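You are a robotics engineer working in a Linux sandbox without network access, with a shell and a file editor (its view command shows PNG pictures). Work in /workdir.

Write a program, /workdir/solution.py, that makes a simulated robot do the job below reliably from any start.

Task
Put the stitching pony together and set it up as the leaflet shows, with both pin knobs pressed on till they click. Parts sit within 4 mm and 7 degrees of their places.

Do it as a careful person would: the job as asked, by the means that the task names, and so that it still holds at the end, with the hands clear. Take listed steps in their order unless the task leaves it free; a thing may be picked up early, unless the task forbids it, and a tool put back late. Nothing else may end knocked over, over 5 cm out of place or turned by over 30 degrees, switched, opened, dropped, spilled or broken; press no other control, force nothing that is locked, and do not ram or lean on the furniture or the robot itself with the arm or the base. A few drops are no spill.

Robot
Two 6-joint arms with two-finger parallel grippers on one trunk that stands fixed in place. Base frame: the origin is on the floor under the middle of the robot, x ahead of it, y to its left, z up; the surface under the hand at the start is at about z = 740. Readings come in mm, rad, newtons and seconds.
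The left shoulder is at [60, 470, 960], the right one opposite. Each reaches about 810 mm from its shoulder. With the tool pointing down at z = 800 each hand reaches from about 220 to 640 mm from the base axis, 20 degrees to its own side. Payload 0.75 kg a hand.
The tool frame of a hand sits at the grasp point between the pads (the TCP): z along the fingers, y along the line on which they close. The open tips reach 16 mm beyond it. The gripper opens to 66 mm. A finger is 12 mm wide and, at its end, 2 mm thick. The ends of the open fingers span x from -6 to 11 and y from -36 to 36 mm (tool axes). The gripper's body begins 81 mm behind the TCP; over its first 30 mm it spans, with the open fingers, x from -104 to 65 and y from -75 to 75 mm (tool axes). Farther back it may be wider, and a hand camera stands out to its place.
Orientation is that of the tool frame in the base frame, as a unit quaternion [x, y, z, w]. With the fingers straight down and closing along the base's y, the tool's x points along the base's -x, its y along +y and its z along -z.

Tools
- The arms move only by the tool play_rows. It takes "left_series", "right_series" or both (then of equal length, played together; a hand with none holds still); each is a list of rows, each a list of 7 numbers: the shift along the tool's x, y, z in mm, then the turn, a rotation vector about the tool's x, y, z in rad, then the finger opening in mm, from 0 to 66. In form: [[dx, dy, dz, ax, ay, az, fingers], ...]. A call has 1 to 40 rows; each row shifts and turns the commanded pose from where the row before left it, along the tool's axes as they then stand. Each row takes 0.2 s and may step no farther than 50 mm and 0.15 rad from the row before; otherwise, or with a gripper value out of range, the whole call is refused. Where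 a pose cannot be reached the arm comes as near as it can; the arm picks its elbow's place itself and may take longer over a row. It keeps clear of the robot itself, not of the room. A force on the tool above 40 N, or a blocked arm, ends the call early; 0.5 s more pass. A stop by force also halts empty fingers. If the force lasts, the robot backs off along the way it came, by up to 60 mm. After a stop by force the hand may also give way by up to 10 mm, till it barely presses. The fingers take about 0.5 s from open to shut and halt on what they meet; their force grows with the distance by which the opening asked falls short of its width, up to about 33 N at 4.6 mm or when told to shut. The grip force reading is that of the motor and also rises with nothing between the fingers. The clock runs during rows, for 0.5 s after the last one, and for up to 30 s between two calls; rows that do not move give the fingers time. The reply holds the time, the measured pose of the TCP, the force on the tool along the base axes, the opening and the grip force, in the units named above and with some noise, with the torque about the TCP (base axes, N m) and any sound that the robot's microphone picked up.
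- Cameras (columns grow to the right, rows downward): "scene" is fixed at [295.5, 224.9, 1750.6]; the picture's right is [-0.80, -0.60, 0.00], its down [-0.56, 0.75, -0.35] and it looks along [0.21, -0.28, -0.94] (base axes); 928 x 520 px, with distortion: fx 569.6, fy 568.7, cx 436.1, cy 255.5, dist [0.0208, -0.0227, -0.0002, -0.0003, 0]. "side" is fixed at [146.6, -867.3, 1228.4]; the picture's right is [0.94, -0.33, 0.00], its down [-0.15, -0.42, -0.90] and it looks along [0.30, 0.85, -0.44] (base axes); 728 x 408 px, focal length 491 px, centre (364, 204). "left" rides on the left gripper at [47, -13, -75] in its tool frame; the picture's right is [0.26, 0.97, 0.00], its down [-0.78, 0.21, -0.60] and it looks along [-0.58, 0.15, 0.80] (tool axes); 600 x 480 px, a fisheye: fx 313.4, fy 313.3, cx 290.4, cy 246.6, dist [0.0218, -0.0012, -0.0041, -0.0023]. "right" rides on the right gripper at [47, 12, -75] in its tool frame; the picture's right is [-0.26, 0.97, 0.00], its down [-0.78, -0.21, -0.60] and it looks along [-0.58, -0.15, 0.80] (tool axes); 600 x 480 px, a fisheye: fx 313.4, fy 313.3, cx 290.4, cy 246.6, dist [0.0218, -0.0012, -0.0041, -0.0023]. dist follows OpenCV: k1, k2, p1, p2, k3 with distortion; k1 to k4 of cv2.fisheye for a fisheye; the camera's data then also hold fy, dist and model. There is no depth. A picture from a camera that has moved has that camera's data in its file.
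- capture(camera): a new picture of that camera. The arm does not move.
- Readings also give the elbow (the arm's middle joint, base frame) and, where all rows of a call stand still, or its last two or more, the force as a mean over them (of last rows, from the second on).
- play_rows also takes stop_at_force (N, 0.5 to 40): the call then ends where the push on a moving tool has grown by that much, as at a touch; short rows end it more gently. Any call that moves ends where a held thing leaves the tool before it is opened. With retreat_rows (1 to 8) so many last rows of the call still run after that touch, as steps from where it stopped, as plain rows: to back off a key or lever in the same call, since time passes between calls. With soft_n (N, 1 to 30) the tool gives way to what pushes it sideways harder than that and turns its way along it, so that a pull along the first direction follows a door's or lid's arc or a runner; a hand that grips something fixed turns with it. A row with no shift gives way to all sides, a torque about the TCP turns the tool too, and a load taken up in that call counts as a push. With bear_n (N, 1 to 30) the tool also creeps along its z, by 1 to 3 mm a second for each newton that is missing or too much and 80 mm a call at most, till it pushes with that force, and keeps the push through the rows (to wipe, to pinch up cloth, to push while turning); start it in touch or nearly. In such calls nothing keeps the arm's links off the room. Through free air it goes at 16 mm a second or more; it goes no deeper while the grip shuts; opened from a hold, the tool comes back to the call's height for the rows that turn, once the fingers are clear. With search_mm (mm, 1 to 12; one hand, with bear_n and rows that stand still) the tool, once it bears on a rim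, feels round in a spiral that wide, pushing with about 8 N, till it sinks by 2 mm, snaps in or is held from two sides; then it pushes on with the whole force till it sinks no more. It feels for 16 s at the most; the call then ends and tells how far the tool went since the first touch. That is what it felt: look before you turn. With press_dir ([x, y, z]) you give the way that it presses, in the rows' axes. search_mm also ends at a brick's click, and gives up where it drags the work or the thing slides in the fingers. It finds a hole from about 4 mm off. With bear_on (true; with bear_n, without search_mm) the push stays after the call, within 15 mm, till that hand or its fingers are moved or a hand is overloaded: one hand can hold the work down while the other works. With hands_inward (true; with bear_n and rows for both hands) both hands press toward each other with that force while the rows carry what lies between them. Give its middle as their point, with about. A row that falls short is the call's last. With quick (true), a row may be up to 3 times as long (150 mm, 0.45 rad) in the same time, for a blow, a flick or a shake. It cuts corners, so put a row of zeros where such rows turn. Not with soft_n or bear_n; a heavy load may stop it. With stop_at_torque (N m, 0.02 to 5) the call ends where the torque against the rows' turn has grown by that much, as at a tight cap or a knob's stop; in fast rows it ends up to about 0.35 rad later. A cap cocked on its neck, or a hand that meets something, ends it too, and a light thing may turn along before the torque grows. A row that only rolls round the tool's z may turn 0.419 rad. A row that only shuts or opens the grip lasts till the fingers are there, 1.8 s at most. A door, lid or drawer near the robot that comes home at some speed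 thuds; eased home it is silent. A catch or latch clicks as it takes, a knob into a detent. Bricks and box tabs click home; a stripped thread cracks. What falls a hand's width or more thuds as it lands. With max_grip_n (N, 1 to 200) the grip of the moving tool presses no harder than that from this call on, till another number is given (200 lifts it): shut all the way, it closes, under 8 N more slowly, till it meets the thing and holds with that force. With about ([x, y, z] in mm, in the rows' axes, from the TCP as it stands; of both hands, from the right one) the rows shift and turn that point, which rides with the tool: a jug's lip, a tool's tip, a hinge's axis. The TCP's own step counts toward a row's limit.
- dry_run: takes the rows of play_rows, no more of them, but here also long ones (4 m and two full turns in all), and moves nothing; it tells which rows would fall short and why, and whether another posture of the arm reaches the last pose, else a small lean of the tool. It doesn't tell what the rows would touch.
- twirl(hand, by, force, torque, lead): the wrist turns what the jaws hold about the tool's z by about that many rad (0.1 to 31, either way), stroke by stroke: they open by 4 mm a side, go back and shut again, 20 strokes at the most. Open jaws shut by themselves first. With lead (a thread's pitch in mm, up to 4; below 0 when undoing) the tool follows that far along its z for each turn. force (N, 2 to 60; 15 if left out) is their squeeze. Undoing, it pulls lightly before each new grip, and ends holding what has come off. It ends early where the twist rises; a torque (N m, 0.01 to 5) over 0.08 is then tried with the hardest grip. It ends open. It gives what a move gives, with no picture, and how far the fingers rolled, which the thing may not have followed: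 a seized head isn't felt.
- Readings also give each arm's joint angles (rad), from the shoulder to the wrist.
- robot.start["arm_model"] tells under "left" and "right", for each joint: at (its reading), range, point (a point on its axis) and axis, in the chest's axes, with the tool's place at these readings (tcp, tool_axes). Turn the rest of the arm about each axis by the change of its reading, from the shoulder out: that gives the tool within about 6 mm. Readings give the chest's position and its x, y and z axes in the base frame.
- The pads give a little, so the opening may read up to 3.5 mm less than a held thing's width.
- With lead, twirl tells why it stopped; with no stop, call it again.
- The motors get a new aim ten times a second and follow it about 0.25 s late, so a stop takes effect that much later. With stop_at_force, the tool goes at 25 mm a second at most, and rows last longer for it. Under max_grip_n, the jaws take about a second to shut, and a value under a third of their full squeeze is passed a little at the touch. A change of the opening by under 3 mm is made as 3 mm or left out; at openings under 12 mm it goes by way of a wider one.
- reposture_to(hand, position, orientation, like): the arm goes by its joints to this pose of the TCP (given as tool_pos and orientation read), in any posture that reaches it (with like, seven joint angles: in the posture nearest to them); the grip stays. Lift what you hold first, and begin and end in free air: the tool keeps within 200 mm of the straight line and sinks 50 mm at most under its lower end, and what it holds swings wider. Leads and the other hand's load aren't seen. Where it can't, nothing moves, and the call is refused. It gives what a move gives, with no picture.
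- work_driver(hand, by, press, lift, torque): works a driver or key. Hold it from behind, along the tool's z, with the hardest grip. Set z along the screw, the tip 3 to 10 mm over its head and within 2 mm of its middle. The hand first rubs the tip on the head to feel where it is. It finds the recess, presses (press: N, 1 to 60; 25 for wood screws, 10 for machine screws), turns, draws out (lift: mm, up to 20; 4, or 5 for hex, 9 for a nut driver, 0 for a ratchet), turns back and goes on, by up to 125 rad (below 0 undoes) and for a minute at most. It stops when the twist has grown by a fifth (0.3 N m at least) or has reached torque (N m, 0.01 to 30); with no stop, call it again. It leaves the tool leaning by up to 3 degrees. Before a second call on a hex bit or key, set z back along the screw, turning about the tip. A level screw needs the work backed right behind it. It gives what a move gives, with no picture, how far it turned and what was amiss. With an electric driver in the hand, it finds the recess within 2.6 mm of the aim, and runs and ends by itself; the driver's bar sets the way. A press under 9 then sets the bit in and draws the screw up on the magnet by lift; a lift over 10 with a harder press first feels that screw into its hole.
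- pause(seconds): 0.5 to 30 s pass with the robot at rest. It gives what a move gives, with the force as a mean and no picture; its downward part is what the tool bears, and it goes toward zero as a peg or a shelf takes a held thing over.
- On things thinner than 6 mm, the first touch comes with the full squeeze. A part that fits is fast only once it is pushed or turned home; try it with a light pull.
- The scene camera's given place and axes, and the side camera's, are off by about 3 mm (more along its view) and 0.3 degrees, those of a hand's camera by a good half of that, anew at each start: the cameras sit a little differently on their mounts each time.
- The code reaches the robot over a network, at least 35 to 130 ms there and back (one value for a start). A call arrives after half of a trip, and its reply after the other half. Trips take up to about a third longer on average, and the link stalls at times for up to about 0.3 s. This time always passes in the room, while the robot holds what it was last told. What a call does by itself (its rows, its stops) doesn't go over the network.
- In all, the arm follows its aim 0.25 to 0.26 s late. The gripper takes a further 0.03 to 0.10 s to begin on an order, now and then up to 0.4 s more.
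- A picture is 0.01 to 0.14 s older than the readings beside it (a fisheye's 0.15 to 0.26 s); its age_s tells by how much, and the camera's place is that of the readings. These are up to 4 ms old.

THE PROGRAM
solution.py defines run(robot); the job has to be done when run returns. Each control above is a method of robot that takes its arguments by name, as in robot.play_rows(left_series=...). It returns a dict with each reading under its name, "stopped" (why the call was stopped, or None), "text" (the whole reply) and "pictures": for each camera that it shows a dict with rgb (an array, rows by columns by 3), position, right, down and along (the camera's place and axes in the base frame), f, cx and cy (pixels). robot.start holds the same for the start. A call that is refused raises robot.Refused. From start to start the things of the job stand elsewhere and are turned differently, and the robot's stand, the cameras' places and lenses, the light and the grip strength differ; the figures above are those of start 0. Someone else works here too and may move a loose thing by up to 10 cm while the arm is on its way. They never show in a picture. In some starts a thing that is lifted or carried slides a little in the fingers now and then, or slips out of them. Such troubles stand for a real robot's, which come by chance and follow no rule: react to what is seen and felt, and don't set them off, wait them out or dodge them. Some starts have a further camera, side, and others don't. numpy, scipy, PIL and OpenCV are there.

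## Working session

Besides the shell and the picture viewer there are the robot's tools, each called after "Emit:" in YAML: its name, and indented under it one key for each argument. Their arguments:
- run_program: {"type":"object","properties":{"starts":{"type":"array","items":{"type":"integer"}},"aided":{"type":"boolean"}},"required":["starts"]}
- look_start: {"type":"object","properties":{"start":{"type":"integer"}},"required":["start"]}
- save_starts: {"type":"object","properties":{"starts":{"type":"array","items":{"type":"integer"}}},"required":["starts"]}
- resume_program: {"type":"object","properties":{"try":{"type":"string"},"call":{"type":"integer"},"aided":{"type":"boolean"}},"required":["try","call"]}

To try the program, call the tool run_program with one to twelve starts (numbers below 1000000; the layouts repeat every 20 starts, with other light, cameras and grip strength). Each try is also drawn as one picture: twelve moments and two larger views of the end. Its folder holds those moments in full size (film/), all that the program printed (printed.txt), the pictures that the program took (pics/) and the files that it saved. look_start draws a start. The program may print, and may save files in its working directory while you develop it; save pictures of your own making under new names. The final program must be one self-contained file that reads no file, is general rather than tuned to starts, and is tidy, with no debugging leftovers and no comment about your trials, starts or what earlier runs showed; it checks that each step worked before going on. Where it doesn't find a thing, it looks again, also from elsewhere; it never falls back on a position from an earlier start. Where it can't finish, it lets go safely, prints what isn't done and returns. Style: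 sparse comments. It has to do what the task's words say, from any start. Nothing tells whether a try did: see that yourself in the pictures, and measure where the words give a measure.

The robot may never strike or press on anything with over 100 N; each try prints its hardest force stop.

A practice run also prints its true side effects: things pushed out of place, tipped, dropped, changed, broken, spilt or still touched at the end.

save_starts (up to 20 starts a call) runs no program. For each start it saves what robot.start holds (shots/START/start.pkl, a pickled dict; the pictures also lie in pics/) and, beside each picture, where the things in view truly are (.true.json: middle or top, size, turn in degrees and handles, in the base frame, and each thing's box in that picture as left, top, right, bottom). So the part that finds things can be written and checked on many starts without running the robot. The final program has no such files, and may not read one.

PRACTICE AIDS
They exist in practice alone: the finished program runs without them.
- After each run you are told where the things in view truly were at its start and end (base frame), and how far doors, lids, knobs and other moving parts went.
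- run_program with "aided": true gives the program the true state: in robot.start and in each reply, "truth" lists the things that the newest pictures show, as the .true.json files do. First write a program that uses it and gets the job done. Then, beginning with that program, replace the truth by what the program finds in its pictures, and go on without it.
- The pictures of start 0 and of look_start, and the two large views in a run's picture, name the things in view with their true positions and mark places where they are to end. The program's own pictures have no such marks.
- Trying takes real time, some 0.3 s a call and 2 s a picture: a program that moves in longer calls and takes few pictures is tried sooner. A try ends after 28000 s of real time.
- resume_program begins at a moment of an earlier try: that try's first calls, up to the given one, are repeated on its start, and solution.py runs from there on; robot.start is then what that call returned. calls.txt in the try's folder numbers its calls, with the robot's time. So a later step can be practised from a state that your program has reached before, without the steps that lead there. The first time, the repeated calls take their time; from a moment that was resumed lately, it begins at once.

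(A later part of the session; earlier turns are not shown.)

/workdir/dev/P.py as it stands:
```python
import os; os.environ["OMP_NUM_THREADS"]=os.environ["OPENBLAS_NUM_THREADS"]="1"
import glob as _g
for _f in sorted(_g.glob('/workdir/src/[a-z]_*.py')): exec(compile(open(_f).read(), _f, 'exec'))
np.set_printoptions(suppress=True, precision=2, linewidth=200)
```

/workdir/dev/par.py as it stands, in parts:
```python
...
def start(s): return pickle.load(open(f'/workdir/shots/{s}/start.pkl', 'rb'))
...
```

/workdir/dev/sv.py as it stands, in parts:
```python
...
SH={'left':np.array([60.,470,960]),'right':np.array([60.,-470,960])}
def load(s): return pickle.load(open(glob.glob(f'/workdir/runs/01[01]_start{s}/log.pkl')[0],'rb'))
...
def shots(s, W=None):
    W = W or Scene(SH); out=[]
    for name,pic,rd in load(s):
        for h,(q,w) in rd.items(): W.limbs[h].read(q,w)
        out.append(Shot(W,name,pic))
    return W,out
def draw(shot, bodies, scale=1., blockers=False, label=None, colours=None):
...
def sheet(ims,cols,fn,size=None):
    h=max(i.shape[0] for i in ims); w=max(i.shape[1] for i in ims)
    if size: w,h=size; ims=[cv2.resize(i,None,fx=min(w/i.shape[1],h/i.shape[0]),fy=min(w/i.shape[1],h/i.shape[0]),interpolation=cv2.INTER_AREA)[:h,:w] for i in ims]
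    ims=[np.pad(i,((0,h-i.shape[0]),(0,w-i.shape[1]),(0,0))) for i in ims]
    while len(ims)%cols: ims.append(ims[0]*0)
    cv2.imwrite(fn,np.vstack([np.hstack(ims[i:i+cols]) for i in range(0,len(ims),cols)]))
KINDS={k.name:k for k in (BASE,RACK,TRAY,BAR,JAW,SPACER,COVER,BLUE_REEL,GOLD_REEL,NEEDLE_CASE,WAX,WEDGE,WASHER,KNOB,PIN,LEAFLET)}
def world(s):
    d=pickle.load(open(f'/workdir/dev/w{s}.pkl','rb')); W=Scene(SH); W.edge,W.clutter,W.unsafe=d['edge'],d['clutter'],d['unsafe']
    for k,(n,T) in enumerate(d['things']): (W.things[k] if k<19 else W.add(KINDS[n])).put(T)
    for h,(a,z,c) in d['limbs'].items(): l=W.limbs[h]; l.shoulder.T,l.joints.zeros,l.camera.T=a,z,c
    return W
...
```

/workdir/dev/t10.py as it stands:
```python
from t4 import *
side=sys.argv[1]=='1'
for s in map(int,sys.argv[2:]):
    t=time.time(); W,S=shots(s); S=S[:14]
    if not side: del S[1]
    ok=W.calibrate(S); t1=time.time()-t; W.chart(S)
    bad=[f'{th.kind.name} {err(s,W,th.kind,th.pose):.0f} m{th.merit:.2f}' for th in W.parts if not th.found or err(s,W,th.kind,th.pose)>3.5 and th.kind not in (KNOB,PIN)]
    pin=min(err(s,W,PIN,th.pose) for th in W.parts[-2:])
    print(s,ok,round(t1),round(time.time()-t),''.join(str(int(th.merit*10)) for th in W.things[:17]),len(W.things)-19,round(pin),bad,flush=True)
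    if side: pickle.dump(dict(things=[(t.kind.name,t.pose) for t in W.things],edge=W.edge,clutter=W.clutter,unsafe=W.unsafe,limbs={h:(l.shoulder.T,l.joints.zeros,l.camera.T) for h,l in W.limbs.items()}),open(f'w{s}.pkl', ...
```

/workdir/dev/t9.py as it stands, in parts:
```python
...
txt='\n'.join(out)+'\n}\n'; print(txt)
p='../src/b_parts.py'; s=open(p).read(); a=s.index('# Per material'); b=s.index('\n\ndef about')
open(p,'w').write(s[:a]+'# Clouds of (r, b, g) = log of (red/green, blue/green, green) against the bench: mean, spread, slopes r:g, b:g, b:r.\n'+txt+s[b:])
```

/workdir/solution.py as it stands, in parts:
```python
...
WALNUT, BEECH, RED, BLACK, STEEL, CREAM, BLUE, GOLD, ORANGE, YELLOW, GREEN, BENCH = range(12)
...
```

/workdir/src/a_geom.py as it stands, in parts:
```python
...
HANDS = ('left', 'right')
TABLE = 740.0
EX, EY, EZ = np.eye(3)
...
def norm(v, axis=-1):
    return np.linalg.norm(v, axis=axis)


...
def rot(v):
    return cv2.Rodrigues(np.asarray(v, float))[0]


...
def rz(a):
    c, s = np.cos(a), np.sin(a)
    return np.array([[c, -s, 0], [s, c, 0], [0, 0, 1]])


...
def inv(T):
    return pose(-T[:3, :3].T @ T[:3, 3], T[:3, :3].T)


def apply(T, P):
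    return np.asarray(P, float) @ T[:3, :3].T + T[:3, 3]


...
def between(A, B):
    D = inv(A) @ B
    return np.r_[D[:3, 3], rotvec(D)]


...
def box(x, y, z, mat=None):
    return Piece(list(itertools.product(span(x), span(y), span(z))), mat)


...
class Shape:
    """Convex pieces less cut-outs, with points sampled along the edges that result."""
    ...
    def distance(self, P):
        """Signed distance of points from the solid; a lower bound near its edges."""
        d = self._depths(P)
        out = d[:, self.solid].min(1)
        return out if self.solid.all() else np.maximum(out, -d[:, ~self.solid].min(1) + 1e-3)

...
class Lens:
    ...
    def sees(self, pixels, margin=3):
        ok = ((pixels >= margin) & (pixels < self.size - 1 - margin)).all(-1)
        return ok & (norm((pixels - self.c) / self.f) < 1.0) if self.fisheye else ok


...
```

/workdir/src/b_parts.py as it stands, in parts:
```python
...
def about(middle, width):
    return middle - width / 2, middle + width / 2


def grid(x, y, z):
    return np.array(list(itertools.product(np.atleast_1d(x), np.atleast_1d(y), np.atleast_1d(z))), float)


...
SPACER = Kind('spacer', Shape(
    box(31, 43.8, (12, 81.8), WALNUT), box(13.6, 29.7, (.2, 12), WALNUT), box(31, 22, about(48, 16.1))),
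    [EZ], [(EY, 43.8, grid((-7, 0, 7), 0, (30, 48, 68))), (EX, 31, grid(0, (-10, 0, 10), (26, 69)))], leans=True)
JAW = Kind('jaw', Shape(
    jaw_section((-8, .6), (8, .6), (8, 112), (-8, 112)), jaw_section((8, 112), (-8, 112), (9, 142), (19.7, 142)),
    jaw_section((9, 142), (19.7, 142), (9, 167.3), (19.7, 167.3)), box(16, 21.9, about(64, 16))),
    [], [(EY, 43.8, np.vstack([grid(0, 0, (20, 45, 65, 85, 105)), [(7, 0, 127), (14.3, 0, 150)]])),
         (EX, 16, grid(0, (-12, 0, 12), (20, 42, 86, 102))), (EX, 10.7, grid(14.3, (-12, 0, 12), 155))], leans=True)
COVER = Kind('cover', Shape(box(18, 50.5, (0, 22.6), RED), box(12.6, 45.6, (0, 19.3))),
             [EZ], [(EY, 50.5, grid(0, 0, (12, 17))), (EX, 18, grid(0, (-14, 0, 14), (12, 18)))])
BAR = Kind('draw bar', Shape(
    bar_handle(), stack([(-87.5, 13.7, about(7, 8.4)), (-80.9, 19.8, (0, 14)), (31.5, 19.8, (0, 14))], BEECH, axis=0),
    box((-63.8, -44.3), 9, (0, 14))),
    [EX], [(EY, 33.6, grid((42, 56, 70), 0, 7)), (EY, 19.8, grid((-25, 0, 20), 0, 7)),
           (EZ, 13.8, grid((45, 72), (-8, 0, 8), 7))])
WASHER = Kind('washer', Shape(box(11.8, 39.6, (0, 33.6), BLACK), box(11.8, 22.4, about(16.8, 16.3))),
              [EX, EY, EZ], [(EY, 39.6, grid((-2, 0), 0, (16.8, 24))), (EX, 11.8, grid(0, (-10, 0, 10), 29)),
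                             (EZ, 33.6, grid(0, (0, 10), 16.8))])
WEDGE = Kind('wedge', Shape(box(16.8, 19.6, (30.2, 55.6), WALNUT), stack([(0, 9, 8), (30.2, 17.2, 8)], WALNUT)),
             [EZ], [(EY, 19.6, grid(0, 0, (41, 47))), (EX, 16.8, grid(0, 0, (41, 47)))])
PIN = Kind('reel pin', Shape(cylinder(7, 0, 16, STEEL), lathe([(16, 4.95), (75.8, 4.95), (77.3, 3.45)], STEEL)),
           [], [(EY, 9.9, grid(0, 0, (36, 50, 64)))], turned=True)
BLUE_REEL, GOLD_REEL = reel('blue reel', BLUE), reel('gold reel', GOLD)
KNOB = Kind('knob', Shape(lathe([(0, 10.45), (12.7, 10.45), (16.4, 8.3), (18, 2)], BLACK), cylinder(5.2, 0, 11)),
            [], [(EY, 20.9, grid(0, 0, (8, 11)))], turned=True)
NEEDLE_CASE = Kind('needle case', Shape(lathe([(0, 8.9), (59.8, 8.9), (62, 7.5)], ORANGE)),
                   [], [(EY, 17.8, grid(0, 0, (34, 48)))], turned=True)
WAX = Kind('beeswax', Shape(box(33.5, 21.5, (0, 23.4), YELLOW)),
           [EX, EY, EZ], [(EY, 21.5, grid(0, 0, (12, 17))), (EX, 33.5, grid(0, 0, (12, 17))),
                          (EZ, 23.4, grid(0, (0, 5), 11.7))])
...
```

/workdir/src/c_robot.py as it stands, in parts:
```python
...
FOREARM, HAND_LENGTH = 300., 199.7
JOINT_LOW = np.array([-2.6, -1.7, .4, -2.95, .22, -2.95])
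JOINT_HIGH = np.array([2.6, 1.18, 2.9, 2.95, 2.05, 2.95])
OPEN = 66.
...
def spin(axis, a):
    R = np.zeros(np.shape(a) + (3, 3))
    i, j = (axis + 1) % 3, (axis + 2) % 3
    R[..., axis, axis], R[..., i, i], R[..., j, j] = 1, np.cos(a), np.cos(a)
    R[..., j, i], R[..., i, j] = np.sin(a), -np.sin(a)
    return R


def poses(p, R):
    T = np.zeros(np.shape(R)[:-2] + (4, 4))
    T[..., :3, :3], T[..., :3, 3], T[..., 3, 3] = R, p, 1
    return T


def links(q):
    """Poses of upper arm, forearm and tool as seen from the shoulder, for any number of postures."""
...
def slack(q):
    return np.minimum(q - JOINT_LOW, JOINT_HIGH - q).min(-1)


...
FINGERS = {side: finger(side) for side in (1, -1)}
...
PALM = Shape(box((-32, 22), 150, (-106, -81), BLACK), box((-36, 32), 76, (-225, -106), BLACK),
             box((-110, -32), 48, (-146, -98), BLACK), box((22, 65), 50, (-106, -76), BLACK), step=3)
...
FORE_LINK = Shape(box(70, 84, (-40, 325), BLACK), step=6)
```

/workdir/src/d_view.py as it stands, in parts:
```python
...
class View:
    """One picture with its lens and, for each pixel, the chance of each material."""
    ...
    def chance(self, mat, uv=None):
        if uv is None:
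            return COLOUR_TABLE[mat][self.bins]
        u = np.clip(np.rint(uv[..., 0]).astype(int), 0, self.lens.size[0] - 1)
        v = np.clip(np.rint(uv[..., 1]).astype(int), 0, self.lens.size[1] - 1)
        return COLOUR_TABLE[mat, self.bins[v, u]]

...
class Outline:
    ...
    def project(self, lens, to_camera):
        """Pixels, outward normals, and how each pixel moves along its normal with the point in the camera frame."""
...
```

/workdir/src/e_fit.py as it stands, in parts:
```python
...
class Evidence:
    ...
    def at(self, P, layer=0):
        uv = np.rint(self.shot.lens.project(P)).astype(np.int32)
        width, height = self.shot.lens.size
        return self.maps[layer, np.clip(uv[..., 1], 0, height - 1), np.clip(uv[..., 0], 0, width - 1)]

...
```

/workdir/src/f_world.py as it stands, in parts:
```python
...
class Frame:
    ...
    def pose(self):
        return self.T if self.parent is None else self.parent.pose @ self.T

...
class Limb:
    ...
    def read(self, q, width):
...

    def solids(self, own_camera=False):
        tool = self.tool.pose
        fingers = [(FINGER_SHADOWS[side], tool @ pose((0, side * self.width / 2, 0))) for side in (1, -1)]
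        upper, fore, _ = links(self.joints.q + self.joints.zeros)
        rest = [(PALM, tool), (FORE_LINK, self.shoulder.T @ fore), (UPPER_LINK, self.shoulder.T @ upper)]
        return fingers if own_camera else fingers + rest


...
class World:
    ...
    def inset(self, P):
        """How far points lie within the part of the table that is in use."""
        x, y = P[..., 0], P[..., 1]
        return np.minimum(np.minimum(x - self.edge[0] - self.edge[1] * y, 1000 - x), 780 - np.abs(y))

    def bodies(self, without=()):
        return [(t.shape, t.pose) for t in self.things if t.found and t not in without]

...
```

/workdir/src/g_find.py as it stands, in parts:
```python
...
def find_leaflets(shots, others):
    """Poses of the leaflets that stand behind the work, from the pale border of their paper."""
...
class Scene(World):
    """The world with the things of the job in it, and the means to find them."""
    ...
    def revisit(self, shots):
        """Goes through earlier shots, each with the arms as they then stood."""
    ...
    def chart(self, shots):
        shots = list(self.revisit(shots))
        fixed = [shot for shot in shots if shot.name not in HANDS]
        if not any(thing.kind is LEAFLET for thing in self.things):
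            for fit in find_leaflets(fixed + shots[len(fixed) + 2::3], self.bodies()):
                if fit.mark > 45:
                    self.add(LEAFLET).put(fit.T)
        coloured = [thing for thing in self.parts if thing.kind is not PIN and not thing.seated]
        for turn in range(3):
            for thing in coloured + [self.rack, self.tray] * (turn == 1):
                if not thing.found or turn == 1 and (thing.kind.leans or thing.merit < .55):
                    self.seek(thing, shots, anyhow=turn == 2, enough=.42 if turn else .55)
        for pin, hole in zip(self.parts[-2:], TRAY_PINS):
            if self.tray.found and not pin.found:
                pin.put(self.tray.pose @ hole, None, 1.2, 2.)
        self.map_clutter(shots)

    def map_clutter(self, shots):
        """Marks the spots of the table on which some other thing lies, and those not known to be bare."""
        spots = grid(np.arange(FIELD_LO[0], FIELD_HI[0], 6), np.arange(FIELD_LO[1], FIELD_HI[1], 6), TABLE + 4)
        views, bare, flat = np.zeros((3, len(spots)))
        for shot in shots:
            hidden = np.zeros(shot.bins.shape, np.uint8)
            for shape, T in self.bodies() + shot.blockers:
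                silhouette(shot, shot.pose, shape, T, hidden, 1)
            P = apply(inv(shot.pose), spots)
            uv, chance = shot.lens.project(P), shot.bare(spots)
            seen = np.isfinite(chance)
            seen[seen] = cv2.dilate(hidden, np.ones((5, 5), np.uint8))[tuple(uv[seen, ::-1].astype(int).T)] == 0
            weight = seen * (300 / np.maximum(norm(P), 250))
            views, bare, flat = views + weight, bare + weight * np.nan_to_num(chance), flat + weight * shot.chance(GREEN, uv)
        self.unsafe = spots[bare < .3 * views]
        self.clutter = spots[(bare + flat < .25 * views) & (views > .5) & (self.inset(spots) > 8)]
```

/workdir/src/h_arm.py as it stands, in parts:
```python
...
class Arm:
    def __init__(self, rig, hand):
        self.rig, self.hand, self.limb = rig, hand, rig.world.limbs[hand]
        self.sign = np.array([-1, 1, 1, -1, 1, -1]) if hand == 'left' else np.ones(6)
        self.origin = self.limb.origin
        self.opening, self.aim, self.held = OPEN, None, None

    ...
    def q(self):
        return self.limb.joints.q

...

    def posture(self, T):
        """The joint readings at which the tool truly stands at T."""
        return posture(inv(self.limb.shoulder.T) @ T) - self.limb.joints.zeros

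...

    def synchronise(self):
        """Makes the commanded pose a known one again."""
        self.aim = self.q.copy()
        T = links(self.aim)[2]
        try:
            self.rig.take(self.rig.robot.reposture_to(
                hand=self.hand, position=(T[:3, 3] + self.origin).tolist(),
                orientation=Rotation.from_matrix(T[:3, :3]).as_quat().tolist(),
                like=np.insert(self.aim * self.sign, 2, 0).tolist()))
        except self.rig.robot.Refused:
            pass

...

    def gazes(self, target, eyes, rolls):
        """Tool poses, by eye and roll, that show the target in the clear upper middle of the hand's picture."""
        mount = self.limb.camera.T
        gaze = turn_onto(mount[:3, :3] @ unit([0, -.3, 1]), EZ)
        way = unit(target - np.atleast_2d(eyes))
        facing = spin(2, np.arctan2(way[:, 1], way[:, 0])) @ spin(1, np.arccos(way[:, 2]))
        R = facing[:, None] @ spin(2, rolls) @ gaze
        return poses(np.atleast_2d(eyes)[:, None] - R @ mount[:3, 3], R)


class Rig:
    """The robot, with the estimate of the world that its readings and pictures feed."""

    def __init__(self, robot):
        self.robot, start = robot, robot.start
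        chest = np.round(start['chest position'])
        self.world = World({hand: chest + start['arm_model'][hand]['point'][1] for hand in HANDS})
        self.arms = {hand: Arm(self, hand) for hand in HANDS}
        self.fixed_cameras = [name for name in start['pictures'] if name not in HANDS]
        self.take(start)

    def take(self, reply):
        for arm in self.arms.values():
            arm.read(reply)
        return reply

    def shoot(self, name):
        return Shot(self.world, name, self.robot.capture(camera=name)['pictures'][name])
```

View /workdir/v/a.png

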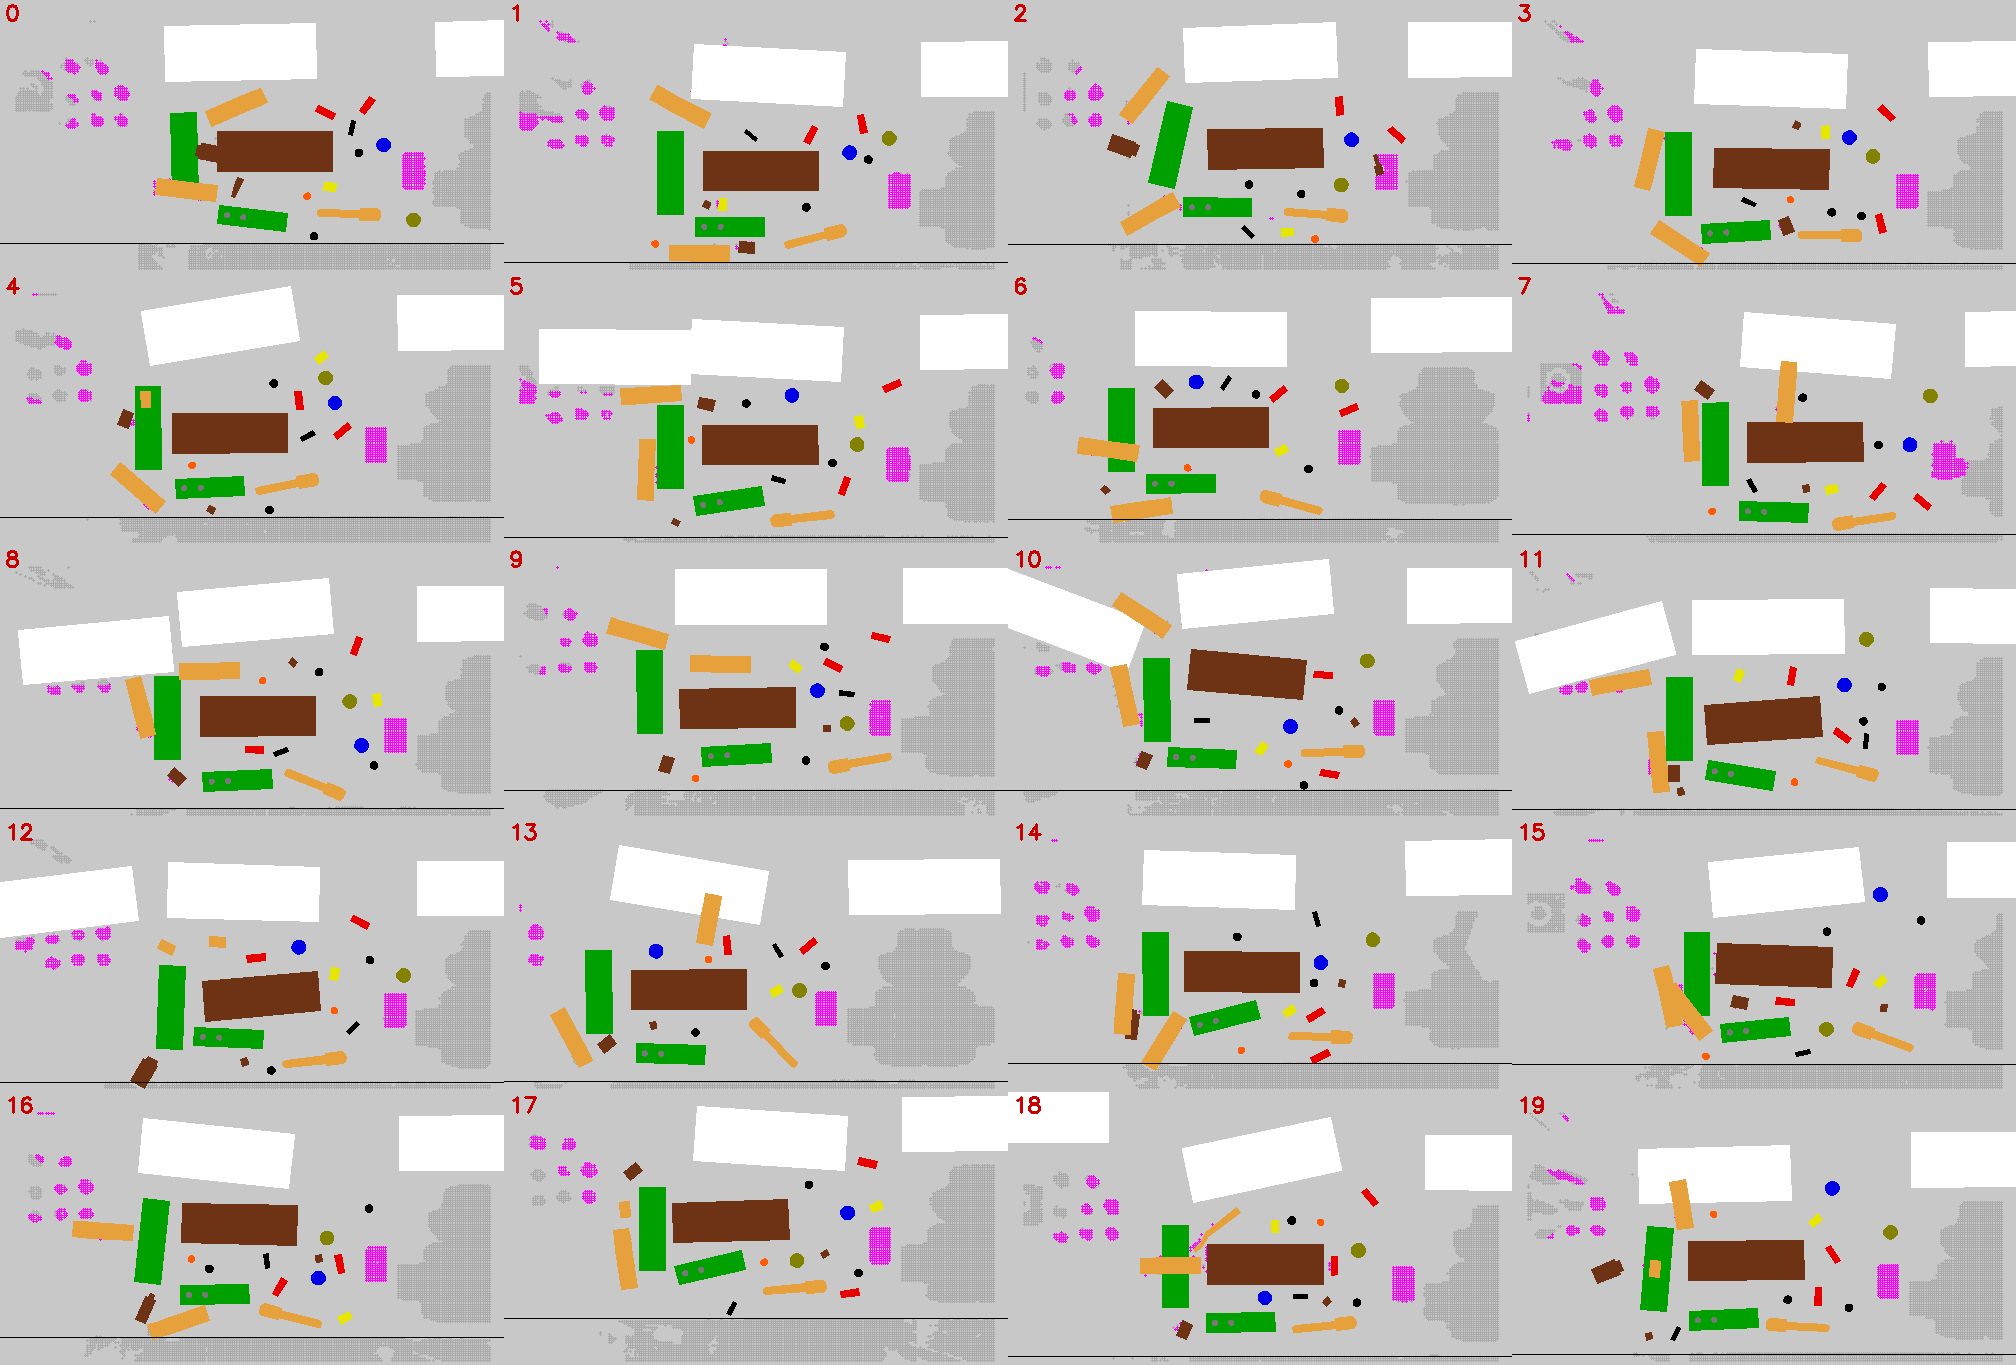

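```bash
cd /workdir; python3 - <<'EOF'
p='src/g_find.py'; s=open(p).read()
s=s.replace("thing.merit < .55):","thing.merit < .7):").replace("(views > .5)","(views > .2)")
open(p,'w').write(s)
EOF
cd dev; cat > t12.py <<'EOF'
from sv import *
from scipy.optimize import least_squares
for s in (5,8,10,11,12,9,2,18):
    W=world(s); _,S=shots(s,W); S=list(W.revisit(S[:14])); W.things=W.things[:3]
    print(s,[(f.T[:2,3].round().astype(int).tolist(),f'{f.share:.2f} {f.mark:.0f}') for f in find_leaflets(S[:2]+S[4::3],W.bodies())])
rows=[]
for s in range(20):
    v=View('scene',load(s)[0][1]); c=v.nominal[:3,3]
    xs=np.arange(215,60,-1.); P=grid(xs,np.r_[np.arange(-380,-200,10),np.arange(200,380,10)],TABLE); uv=v.lens.project(apply(inv(v.nominal),P))
    k=np.where(v.lens.sees(uv),v.chance(BLACK,uv),np.nan).reshape(len(xs),-1); k=np.nanmean(k,1)
    if (k>.5).any(): rows.append((c[0],c[2],xs[np.argmax(k>.5)]))
r=np.array(rows); f=lambda p:r[:,0]+(p[0]-r[:,0])*(r[:,1]-740)/(r[:,1]-p[1])-r[:,2]
o=least_squares(f,[170,850],loss='soft_l1'); print(o.x,f(o.x).round())
B=Shape(box((-300,o.x[0]),1310,(o.x[1]-30,o.x[1]),BLACK),step=4); ims=[]
for s in (4,8):
    v=View('side',load(s)[1][1]); v.pose=v.nominal; v.blockers=[]; ims.append(draw(v,[(B,pose())]))
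sheet(ims,2,'../v/a.png')
EOF
python3 t12.py 2>&1 | grep -v -i warn
```

```text
5 [([671, -5], '0.57 207'), ([694, -644], '0.68 105'), ([654, 553], '0.20 58')]
8 [([700, 5], '0.64 204'), ([700, -647], '0.79 107'), ([645, 551], '0.27 23')]
10 [([749, 25], '0.56 147'), ([746, -609], '0.51 75'), ([644, 593], '0.15 51')]
11 [([660, 8], '0.69 174'), ([602, 474], '0.09 55'), ([694, -653], '0.71 53')]
12 [([694, 50], '0.44 127'), ([701, -645], '0.55 90'), ([659, 547], '0.12 53')]
9 [([744, 33], '0.60 185'), ([725, 446], '0.12 43'), ([830, -374], '0.08 28')]
2 [([736, 34], '0.50 156'), ([743, -602], '0.62 98'), ([728, 588], '0.14 29')]
18 [([700, -3], '0.63 238'), ([689, -651], '0.81 92'), ([824, 651], '0.66 55')]
[177.37 792.72] [  1.   1.   1.   4.  -5.   5.   4.  -9.  -9.  -1.   5.  -0.  -2.  -2.   0.   9.  -3.   6. -12.]
```

View /workdir/v/a.png

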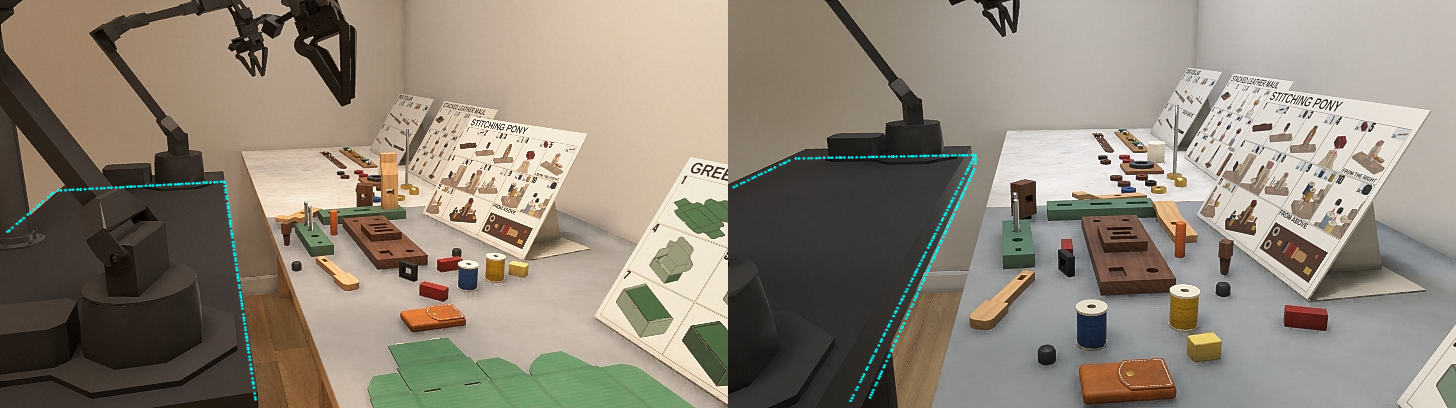

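```bash
cd /workdir; python3 - <<'EOF'
p='src/g_find.py'; s=open(p).read()
s=s.replace("if fit.mark > 45:","if fit.share > .35 and fit.mark > 35:")
open(p,'w').write(s)
p='src/h_arm.py'; s=open(p).read()
a=s.index('    def posture(self, T):'); b=s.index('    def synchronise'); part1=s[a:b].replace('self.limb.','self.'); s=s[:a]+s[b:]
a=s.index('    def gazes('); b=s.index('\nclass Rig'); part2=s[a:b].replace('self.limb.','self.'); s=s[:a]+s[b:]
open(p,'w').write(s)
p='src/f_world.py'; s=open(p).read()
s=s.replace('    def solids(self, own_camera',part1+part2+'    def solids(self, own_camera')
open(p,'w').write(s)
p='src/c_robot.py'; s=open(p).read()
s+='''PLATFORM = Shape(box((-100, 182), 1320, (740, 800), BLACK),
                 *[box(about(60, w), about(y, w), (790, top), BLACK) for y in (-470, 470) for w, top in ((170, 885), (100, 1000))],
                 step=12)
PARK = {'left': np.array([.3, -.6, 1.9, 0, 1.5, 0]), 'right': np.array([-.3, -.6, 1.9, 0, 1.5, 0])}
'''
s=s.replace("JOINT_LOW = np.array([-2.6, -1.7, .4,","JOINT_LOW = np.array([-2.6, -1.7, .42,")
open(p,'w').write(s)
p='src/b_parts.py'; s=open(p).read()
s+='''

class Seat:
    """Where a part goes, in the base's frame; it comes in over the travel against out, and is guided by its host."""

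    def __init__(self, kind, T, travel, host=None, out=EZ):
        self.kind, self.T, self.travel, self.host, self.out, self.thing = kind, T, travel, host, out, None


def leaflet_steps():
    jaws = [Seat(JAW, pose((-24, 0, 13.2)), 28), Seat(JAW, pose((24, 0, 13.2), rz(np.pi)), 28)]
    bar = Seat(BAR, pose((.8, 0, 70)), 119, out=EX)
    pins = [Seat(PIN, pose((-128, y, 7.5)), 16.5) for y in (28, -28)]
    return [[Seat(SPACER, pose((0, 0, 29.6)), 12)], jaws,
            [Seat(COVER, jaw.T @ pose((14.4, 0, 148)), 19.5, jaw) for jaw in jaws], [bar],
            [Seat(WASHER, pose((-38.2, 0, 60.2)), 55, bar, -EX)], [Seat(WEDGE, pose((-53.3, 0, 53.6)), 30, bar)], pins,
            [Seat(kind, pin.T @ pose(EZ * 16.3), 61, pin) for kind, pin in zip((BLUE_REEL, GOLD_REEL), pins)],
            [Seat(KNOB, pin.T @ pose(EZ * 66.3), 11, pin) for pin in pins],
            [Seat(NEEDLE_CASE, pose((126, 27, 7.5)), 16.5), Seat(WAX, pose((126, -26, 16.6)), 7.5)]]
'''
open(p,'w').write(s)
EOF
cat > src/i_plan.py <<'EOF'
# ---------------------------------------------------------------- planning

HOP = 4.
BACK_OFF = 40.


def inverses(Ts):
    R = Ts[..., :3, :3].swapaxes(-1, -2)
    return poses(-(R @ Ts[..., :3, 3:])[..., 0], R)


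def gaps(a, Ts, b, T, limit):
    """The distance, up to a limit, of shape a at each of many poses from shape b at T."""
    X = inv(T) @ Ts
    pairs, near, out = ((a, b, X), (b, a, inverses(X))), True, np.full(len(X), float(limit))
    for one, other, Y in pairs:
        apart = np.abs(Y[:, :3, :3] @ one.middle + Y[:, :3, 3] - other.middle)
        near = near & (apart < (np.abs(Y[:, :3, :3]) @ (one.hi - one.lo) + other.hi - other.lo) / 2 + limit).all(1)
    near = np.flatnonzero(near)
    for one, other, Y in pairs if len(near) else ():
        P = one.skin @ Y[near, :3, :3].transpose(0, 2, 1) + Y[near, None, :3, 3]
        i, j = np.nonzero(((P > other.lo - limit) & (P < other.hi + limit)).all(-1))
        np.minimum.at(out, near[i], other.distance(P[i, j]))
    return out


def heights(shape, Ts):
    return (Ts[..., 2, :3] @ shape.hull.T).min(-1) + Ts[..., 2, 3] - TABLE


def finger_poses(tools, opening):
    return [(FINGERS[side], tools @ poses(np.multiply.outer(opening, EY * side / 2), np.zeros(np.shape(opening) + (1, 1)) + np.eye(3)))
            for side in (1, -1)]


class Room:
    """What an arm and its load have to keep clear of."""

    def __init__(self, scene, without=(), extra=()):
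        self.bodies = scene.bodies(without) + list(extra)
        self.clutter = np.vstack([scene.clutter + EZ * z for z in (3, 14)])

    def gap(self, shape, Ts, limit, more=()):
        out = np.minimum(heights(shape, Ts), limit)
        for body, T in self.bodies + list(more):
            out = np.minimum(out, gaps(shape, Ts, body, T, limit))
        for k in np.flatnonzero(heights(shape, Ts) < 18 + limit) if len(self.clutter) else ():
            near = self.clutter[norm(self.clutter - apply(Ts[k], shape.middle)) < shape.radius + limit]
            if len(near):
                out[k] = min(out[k], shape.distance(apply(inv(Ts[k]), near)).min())
        return out

    def arm_gap(self, limb, q, opening, limit, more=()):
        """Clearance at each posture; the fingers may come closer to things than the rest."""
        upper, fore, tools = (limb.shoulder.T @ T for T in links(q + limb.joints.zeros))
        fixed = [(PLATFORM, pose())] + list(more)
        return np.min([self.gap(shape, Ts, limit, fixed) for shape, Ts in finger_poses(tools, opening)] + [
            self.gap(PALM, tools, limit + 3, fixed) - 3, self.gap(FORE_LINK, fore, limit + 10, fixed) - 10], 0)


class Grasps:
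    """All the ways to pinch a kind of thing: tool poses in its frame, with their widths and drawbacks."""

    known = {}

    @classmethod
    def of(cls, kind):
        return cls.known.get(kind) or cls.known.setdefault(kind, cls(kind))

    def __init__(self, kind):
        rows = []
        for axis, width, middles in kind.pinches:
            for y, a, depth in itertools.product((axis, -axis), np.arange(24) * np.pi / 12, (3, 10)):
                z = rot(axis * a) @ np.roll(axis, 1)
                R = np.c_[np.cross(y, z), y, z]
                rows += [(pose(middle - R @ [3, 0, depth], R), width) for middle in middles]
        G, width, shape = np.array([row[0] for row in rows]), np.array([row[1] for row in rows]), kind.shape
        pad = grid((-1, 3, 7), (-1, 1), (-4, 2, 7, 11, 15))[None].repeat(len(G), 0)
        pad[:, :, 1] *= width[:, None] / 2 - 2.2
        pad = pad @ G[:, :3, :3].transpose(0, 2, 1) + G[:, None, :3, 3]
        cover = (shape.distance(pad.reshape(-1, 3)) < 0).reshape(len(G), -1).mean(1)
        keep = (cover > .3) & (gaps(PALM, G, shape, pose(), 8) > 6)
        for back in (0, 15, 30):
            for finger_shape, Ts in finger_poses(G @ pose(-EZ * back), width + 3):
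                keep[keep] = gaps(finger_shape, Ts[keep], shape, pose(), 1) > 0
        lever = norm(G[:, :3, :3] @ [3, 0, 7] + G[:, :3, 3] - shape.centre)
        self.T, self.width = G[keep], width[keep]
        self.cost = (2.5 * (1 - cover) ** 2 + (lever / 70) ** 2)[keep]


def strain(q):
    """The cost of postures near the limits, the stretched elbow and the straight wrist."""
    room = slack(q)
    cost = (np.maximum(.8 - q[..., 2], 0) * 3) ** 2 + (np.maximum(.55 - q[..., 4], 0) * 4) ** 2 + np.maximum(.2 - room, 0) * 4
    return np.where(room > .02, cost, np.inf)


class Station:
    """A pose of a thing, with the cost there of each hand, symmetry and grasp."""

    def __init__(self, scene, kind, T, room, out=EZ, travel=20., spare=7., charge=0.):
        self.scene, self.T, self.room, self.way, self.charge = scene, T, room, out * (travel + 10), charge
        self.grasps, self.alike = Grasps.of(kind), kind.alike
        self.opening = np.minimum(self.grasps.width + 2 * spare, OPEN)
        tools = (T @ kind.alike)[:, None] @ self.grasps.T
        self.cost = np.full((2,) + tools.shape[:2], np.inf, np.float32)
        self.checked = np.zeros(self.cost.shape, bool)
        low = np.min([heights(shape, Ts) for shape, Ts in finger_poses(tools, self.opening)], 0)
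        able = (low > 2) & (heights(PALM, tools) > 6) & (tools[..., 2, 2] < .3)
        for h, limb in enumerate(scene.limbs.values()):
            near = able & (norm(tools[..., :3, 3] - HAND_LENGTH * tools[..., :3, 2] - limb.origin) < 615)
            cost = np.max([strain(limb.posture(Ts)) for Ts in self.stops(tools[near])[:3]], 0)
            self.cost[h][near] = cost + .25 * (1 + tools[near][:, 2, 2])

    def stops(self, tools):
        return [tools, tools @ pose(-EZ * BACK_OFF), pose(self.way) @ tools, pose(self.way / 2) @ tools]

    def tool(self, h, g):
        return self.T @ self.alike[self.cost[h, :, g].argmin()] @ self.grasps.T[g]

    def check(self, h, g, rest):
        """Tests for collisions the most promising untested entries, if this one is among them."""
        if self.checked[h, self.cost[h, :, g].argmin(), g]:
            return False
        total = np.where(self.checked[h], np.inf, self.cost[h] + rest)
        total[self.cost[h, :, g].argmin(), g] = -1
        best = np.argsort(total, axis=None)[:30]
        s, g = np.unravel_index(best[np.isfinite(total.ravel()[best])], total.shape)
        limb, gap = self.scene.limbs[HANDS[h]], np.full(len(s), 8.)
        for k, Ts in enumerate(self.stops(self.T @ self.alike[s] @ self.grasps.T[g])):
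            i = np.flatnonzero(gap > 1.5)
            opening = (self.opening if k < 2 else self.grasps.width)[g[i]]
            if len(i):
                gap[i] = np.minimum(gap[i], self.room.arm_gap(limb, limb.posture(Ts[i]), opening, 8))
        self.cost[h, s, g] += np.where(gap > 1.5, (8 - gap) ** 2 / 14, np.inf)
        self.checked[h, s, g] = True
        return True


class Hop:
    def __init__(self, start, end, h, g, cost):
        self.start, self.end, self.hand, self.g, self.cost = start, end, HANDS[h], g, cost
        self.pick, self.place, self.width = start.tool(h, g), end.tool(h, g), start.grasps.width[g]
        self.grasp = inv(start.T) @ self.pick


def chain(start, goals, relays=(), most=3, ceiling=np.inf):
    """The cheapest series of hops from the start to one of the goals, set down at relays in between."""
    stations = [start, *goals, *relays]
    C = np.array([s.cost.min(1).ravel() for s in stations])
    own = np.tile(start.grasps.cost, 2).astype(np.float32) + HOP
    charge = np.float32([s.charge for s in stations])
    final = np.where([s in goals for s in stations], charge, np.inf).astype(np.float32)
    for _ in range(400):
        U, V = [final], []
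        for _ in range(most):
            V.append((C + U[-1][:, None]).min(0) + own)
            U.append(np.minimum(final, np.r_[np.inf, ((C + V[-1]).min(1) + charge)[1:]].astype(np.float32)))
        cost = (C[0] + V[-1]).min()
        if not cost < ceiling:
            return None
        hops, s, sure = [], 0, True
        for level in reversed(range(most)):
            k = (C[s] + V[level]).argmin()
            t = (C[:, k] + U[level]).argmin()
            h, g = divmod(k, len(own) // 2)
            for i, rest in ((s, V[level]), (t, C[s] + own)):
                if stations[i].check(h, g, rest.reshape(2, -1)[h]):
                    C[i], sure = stations[i].cost.min(1).ravel(), False
            hops.append(Hop(stations[s], stations[t], h, g, cost))
            s = t
            if stations[t] in goals:
                break
        if sure:
            return hops
    return None


def relay_stations(scene, thing, room, avoid=()):
    """Poses on free parts of the table in which the thing can be set down and taken up again."""
    kind, rng, cell = thing.kind, np.random.default_rng(5), 4.
    free = np.uint8(scene.inset(grid(np.arange(0, 1000, cell), np.arange(-800, 800, cell), 0)) > 0).reshape(250, 400)
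    for shape, T in room.bodies + list(avoid):
        cv2.fillConvexPoly(free, cv2.convexHull(np.int32(apply(T, shape.hull)[:, 1::-1] / cell + (200, 0))), 0)
    taken = scene.unsafe[norm(scene.unsafe - apply(thing.pose, kind.shape.middle)) > kind.shape.radius + 8]
    free[tuple(np.int32(taken[:, :2] / cell + (0, 200)).T)] = 0
    space = cv2.distanceTransform(cv2.erode(free, np.ones((2, 2), np.uint8)), cv2.DIST_L2, 5) * cell
    rests = np.array([T for T in kind.rests if not kind.turned or abs(T[2, 2]) > .99])
    wobble = np.array([.25 / tipping(kind.shape, T) for T in rests])
    k = rng.choice(len(rests), 5000, p=1 / (1 + wobble) / (1 / (1 + wobble)).sum())
    Ts = poses(rng.uniform((250, -520, TABLE), (640, 520, TABLE), (len(k), 3)), spin(2, rng.uniform(0, 7, len(k)))) @ rests[k]
    P = np.int32((kind.shape.skin[::3] @ Ts[:, :3, :3].transpose(0, 2, 1) + Ts[:, None, :3, 3])[..., :2] / cell) + (0, 200)
    clear = space[P[..., 0], P[..., 1]].min(1)
    fit = np.flatnonzero(clear > rng.uniform(10, 35, len(k)))
    fit = fit[np.argsort(np.abs(Ts[fit, 1, 3]) / 500 + rng.uniform(0, 1, len(fit)))]
    count = int(np.clip(4e5 / len(kind.alike) / len(Grasps.of(kind).T), 40, 260))
    return [Station(scene, kind, Ts[i], room, charge=wobble[k[i]] + 12 / clear[i]) for i in fit[:count]]


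def tipping(shape, T):
    """The tilt at which a thing at rest falls over."""
    foot, centre = apply(T, shape.hull), apply(T, shape.centre)
    foot = cv2.convexHull(np.float32(foot[foot[:, 2] < foot[:, 2].min() + .05, :2]))
    return max(np.arctan2(cv2.pointPolygonTest(foot, (float(centre[0]), float(centre[1])), True), centre[2]), .01)
EOF
cd dev; cat > t13.py <<'EOF'
from sv import *
import sys
for s in map(int,sys.argv[1:]):
    W=world(s); W.things=W.things[:21]; t=time.time(); out=[]
    for step in leaflet_steps():
        todo=list(step)
        while todo:
            best=None
            for th in [p for p in W.parts if not p.seated and any(p.kind is x.kind for x in todo)]:
                room=Room(W,[th]); st=Station(W,th.kind,th.pose,room)
                seats=[x for x in todo if x.kind is th.kind]; B=W.base.pose
                goals=[Station(W,th.kind,B@x.T,room,B[:3,:3]@x.out,x.travel,3.) for x in seats]
                hops=chain(st,goals,most=1,ceiling=9) or chain(st,goals,relay_stations(W,th,room))
                if hops and (best is None or hops[0].cost<best[0][0].cost): best=(hops,th,seats[goals.index(hops[-1].end)])
                why=f'FAIL({th.kind.name} pick{int(np.isfinite(st.cost).sum())} seat{[int(np.isfinite(g.cost).sum()) for g in goals]})'
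                last=(th,seats[0])
            if best: hops,th,seat=best; out.append(th.kind.name[:3]+''.join(h.hand[0].upper() for h in hops)+f'{hops[0].cost-HOP*len(hops):.0f}')
            else: th,seat=last; out.append(why)
            th.T=W.base.pose@seat.T; th.seated=True; todo.remove(seat)
    print(s,round(time.time()-t),' '.join(out),flush=True)
EOF
python3 -c "
from sv import *
print([(k.name,len(Grasps.of(k).T),len(k.alike),len(k.rests)) for k in KINDS.values() if k.pinches])"
python3 t13.py $(seq 0 9) > /tmp/o1 2>&1 & python3 t13.py $(seq 10 19) > /tmp/o2 2>&1; wait; cat /tmp/o1 /tmp/o2
```

```text
[('draw bar', 804, 2, 4), ('jaw', 1327, 1, 5), ('spacer', 1440, 2, 4), ('cover', 768, 2, 4), ('blue reel', 192, 48, 2), ('gold reel', 192, 48, 2), ('needle case', 192, 24, 3), ('beeswax', 576, 4, 3), ('wedge', 384, 2, 4), ('washer', 864, 4, 3), ('knob', 192, 24, 4), ('reel pin', 276, 24, 3)]
0 14 spaLL1 jawL1 FAIL(jaw pick0 seat[267]) covR2 covRR4 FAIL(draw bar pick0 seat[152]) FAIL(washer pick328 seat[104]) wedLLL10 reeL0 reeL0 golR1 bluRL1 knoR3 knoRL5 neeR0 beeR2
1 9 spaL0 jawL1 FAIL(jaw pick0 seat[471]) covR5 covRR3 FAIL(draw bar pick0 seat[168]) FAIL(washer pick0 seat[523]) wedL1 reeL0 reeL0 golR1 bluRL1 knoL3 knoR4 neeLR1 beeLR5
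2 10 spaL0 jawL1 jawLL7 covR3 covRR4 FAIL(draw bar pick0 seat[96]) FAIL(washer pick588 seat[146]) FAIL(wedge pick0 seat[144]) reeL0 reeL0 golRL1 bluRL1 knoL2 knoL3 beeR2 FAIL(needle case pick1108 seat[494])
3 10 spaR0 jawL2 jawLL8 covR1 covR2 FAIL(draw bar pick0 seat[172]) wasLL4 wedRL4 reeL0 reeL0 golR1 bluRL1 knoR3 knoRL4 beeR3 FAIL(needle case pick1018 seat[952])
4 12 spaL0 jawL0 jawLL7 covRR4 covRLL5 FAIL(draw bar pick0 seat[106]) wasRL4 wedL1 reeL0 reeL0 bluRL1 golRL1 knoL1 FAIL(knob pick0 seat[1376]) FAIL(beeswax pick0 seat[272]) FAIL(needle case pick882 seat[496])
5 6 spaL0 jawL1 FAIL(jaw pick0 seat[449]) covR1 covR2 FAIL(draw bar pick0 seat[180]) wasL3 wedL2 reeL0 reeL0 golR1 bluRL1 knoR4 FAIL(knob pick0 seat[1117]) beeR2 neeLR1
6 7 spaL0 jawL1 jawL6 covRL2 covRL6 FAIL(draw bar pick0 seat[86]) FAIL(washer pick0 seat[734]) wedL1 reeL0 reeL0 bluL0 golRL1 knoL3 FAIL(knob pick0 seat[1438]) beeR4 FAIL(needle case pick904 seat[386])
7 8 spaL2 FAIL(jaw pick1 seat[350, 331]) FAIL(jaw pick0 seat[331]) covR1 covR2 FAIL(draw bar pick0 seat[240]) FAIL(washer pick360 seat[265]) wedL1 reeL0 reeL0 golR0 bluRL1 knoR3 FAIL(knob pick0 seat[876]) neeR0 beeR2
8 12 spaL0 jawL1 jawLL10 covL2 covRR4 FAIL(draw bar pick0 seat[164]) wasRL4 wedRL4 reeL0 reeL0 golR1 bluRL1 knoR4 knoRL5 beeR2 FAIL(needle case pick90 seat[892])
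9 16 spaL0 FAIL(jaw pick0 seat[307, 363]) FAIL(jaw pick0 seat[363]) covR3 covRLL8 FAIL(draw bar pick0 seat[108]) wasRL5 wedRL4 reeL0 reeL0 golRL1 bluRL1 knoL3 knoRL6 beeR3 FAIL(needle case pick980 seat[520])
10 8 spaL0 jawLL6 FAIL(jaw pick0 seat[125]) FAIL(cover pick293 seat[36, 36]) FAIL(cover pick62 seat[36]) FAIL(draw bar pick0 seat[0]) FAIL(washer pick444 seat[0]) FAIL(wedge pick188 seat[14]) reeL2 reeR3 bluR0 golR2 knoR3 knoR3 FAIL(beeswax pick162 seat[36]) FAIL(needle case pick1158 seat[630])
11 9 spaL0 jawL1 jawLL8 covR2 FAIL(cover pick0 seat[766]) FAIL(draw bar pick0 seat[182]) wasRL4 wedL1 reeL0 reeL0 golR1 bluRL1 knoR3 knoRL4 neeR0 FAIL(beeswax pick0 seat[330])
12 7 spaLL1 jawL0 jawLL5 covR2 FAIL(cover pick0 seat[772]) FAIL(draw bar pick0 seat[206]) wasRL4 wedL2 reeL0 reeL0 golR0 bluRL1 knoL1 knoR3 neeR0 beeR2
13 21 spaL0 jawL1 jawL4 covRL2 FAIL(cover pick0 seat[486]) FAIL(draw bar pick0 seat[182]) wasRL5 wedL1 reeL0 reeL0 bluL0 golL1 knoL1 knoRL4 beeRL3 FAIL(needle case pick392 seat[898])
14 15 FAIL(spacer pick0 seat[584]) jawL1 jawL4 covLL2 covRL3 FAIL(draw bar pick0 seat[66]) FAIL(washer pick0 seat[559]) wedRL3 reeL0 reeL0 bluRL1 golRL1 knoRL4 FAIL(knob pick0 seat[1308]) beeR3 FAIL(needle case pick1228 seat[384])
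15 5 spaR0 jawL2 jawL2 covR2 covR6 FAIL(draw bar pick0 seat[74]) FAIL(washer pick486 seat[146]) wedR1 reeR0 reeR0 golR0 bluR1 knoR2 FAIL(knob pick0 seat[646]) beeRL5 FAIL(needle case pick1000 seat[842])
16 29 spaLL1 jawL2 jawL2 covLL4 covRL5 FAIL(draw bar pick0 seat[0]) FAIL(washer pick337 seat[106]) wedRL4 reeL0 reeL0 golRL1 bluRL1 knoL2 knoRL5 beeR3 FAIL(needle case pick782 seat[206])
17 12 FAIL(spacer pick0 seat[360]) jawL1 jawL4 covRL4 FAIL(cover pick0 seat[308]) FAIL(draw bar pick0 seat[0]) FAIL(washer pick510 seat[164]) wedRL3 reeL0 reeL0 golL1 bluRL1 knoRL4 FAIL(knob pick0 seat[658]) beeRR4 FAIL(needle case pick488 seat[72])
18 20 spaL0 jawL1 jawLL6 covR3 covRR3 FAIL(draw bar pick0 seat[184]) wasRL4 wedRL3 reeL0 reeL0 bluL0 golR1 knoR3 knoRL6 FAIL(beeswax pick0 seat[352]) FAIL(needle case pick286 seat[958])
19 18 spaL0 jawL0 jawL1 covR2 covRL3 FAIL(draw bar pick0 seat[156]) wasL3 wedL1 reeL0 reeL0 golRL1 bluRL1 knoL2 knoRL4 beeR3 neeLR1
```

```bash
cd /workdir; python3 - <<'EOF'
p='src/i_plan.py'; s=open(p).read()
s=s.replace("np.arange(24) * np.pi / 12, (3, 10)):","np.arange(48) * np.pi / 24, (3, 12)):")
open(p,'w').write(s)
EOF
cd dev; cat > t14.py <<'EOF'
from sv import *
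for s in range(20):
    W=world(s); out=[]
    for th in W.parts:
        room=Room(W,[th]+W.things[21:]); st=Station(W,th.kind,th.pose,room); n=int(np.isfinite(st.cost).sum())
        c=apply(th.pose,th.shape.middle); r=min(norm(c[:2]-SH[h][:2]) for h in HANDS)
        while np.isfinite(st.cost).any():
            h,_,g=np.unravel_index(st.cost.argmin(),st.cost.shape)
            if not st.check(h,g,0*st.grasps.cost): break
        if st.cost.min()>5: out.append(f'{th.kind.name} r{r:.0f} n{n} {st.cost.min():.0f}')
    print(s,out)
W=world(2); W.things=W.things[:21]; B=W.base.pose
for step in leaflet_steps():
  for x in step:
    th=[p for p in W.parts if p.kind is x.kind and not p.seated][0]
    if x.kind in (WASHER,NEEDLE_CASE):
        room=Room(W,[th]); a=Station(W,th.kind,th.pose,room); b=Station(W,th.kind,B@x.T,room,B[:3,:3]@x.out,x.travel,3.); R=relay_stations(W,th,room)
        print(th.kind.name,chain(a,[b],R),len(R),[(int(np.isfinite(z.cost).sum()),int(z.checked.sum()),int((z.checked&np.isfinite(z.cost)).sum())) for z in (a,b)],sum(r.checked.any() for r in R),np.percentile([np.isfinite(r.cost).sum() for r in R],[10,50,90]))
    th.T=B@x.T; th.seated=True
EOF
python3 t14.py
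```

```text
0 ['jaw r727 n1 inf']
1 ['jaw r649 n0 inf']
2 ['wedge r472 n28 inf']
3 []
4 ['beeswax r729 n0 inf', 'knob r732 n0 inf']
5 ['jaw r382 n119 inf', 'knob r684 n54 inf']
6 ['knob r714 n10 inf']
7 ['jaw r711 n4 inf']
8 []
9 ['jaw r672 n0 inf', 'jaw r668 n0 inf']
10 ['jaw r717 n0 inf']
11 ['jaw r339 n177 inf']
12 ['cover r691 n0 inf']
13 []
14 ['spacer r343 n236 inf']
15 []
16 []
17 ['spacer r688 n122 inf', 'cover r725 n0 inf', 'knob r728 n0 inf']
18 ['beeswax r692 n0 inf']
19 []
washer [<P.Hop object at 0x7fcc7dc0ba50>] 57 [(1322, 240, 156), (651, 230, 9)] 0 [  52.6  724.  1104. ]
needle case None 43 [(2142, 0, 0), (994, 0, 0)] 0 [1565.2 2224.  3102.8]
```

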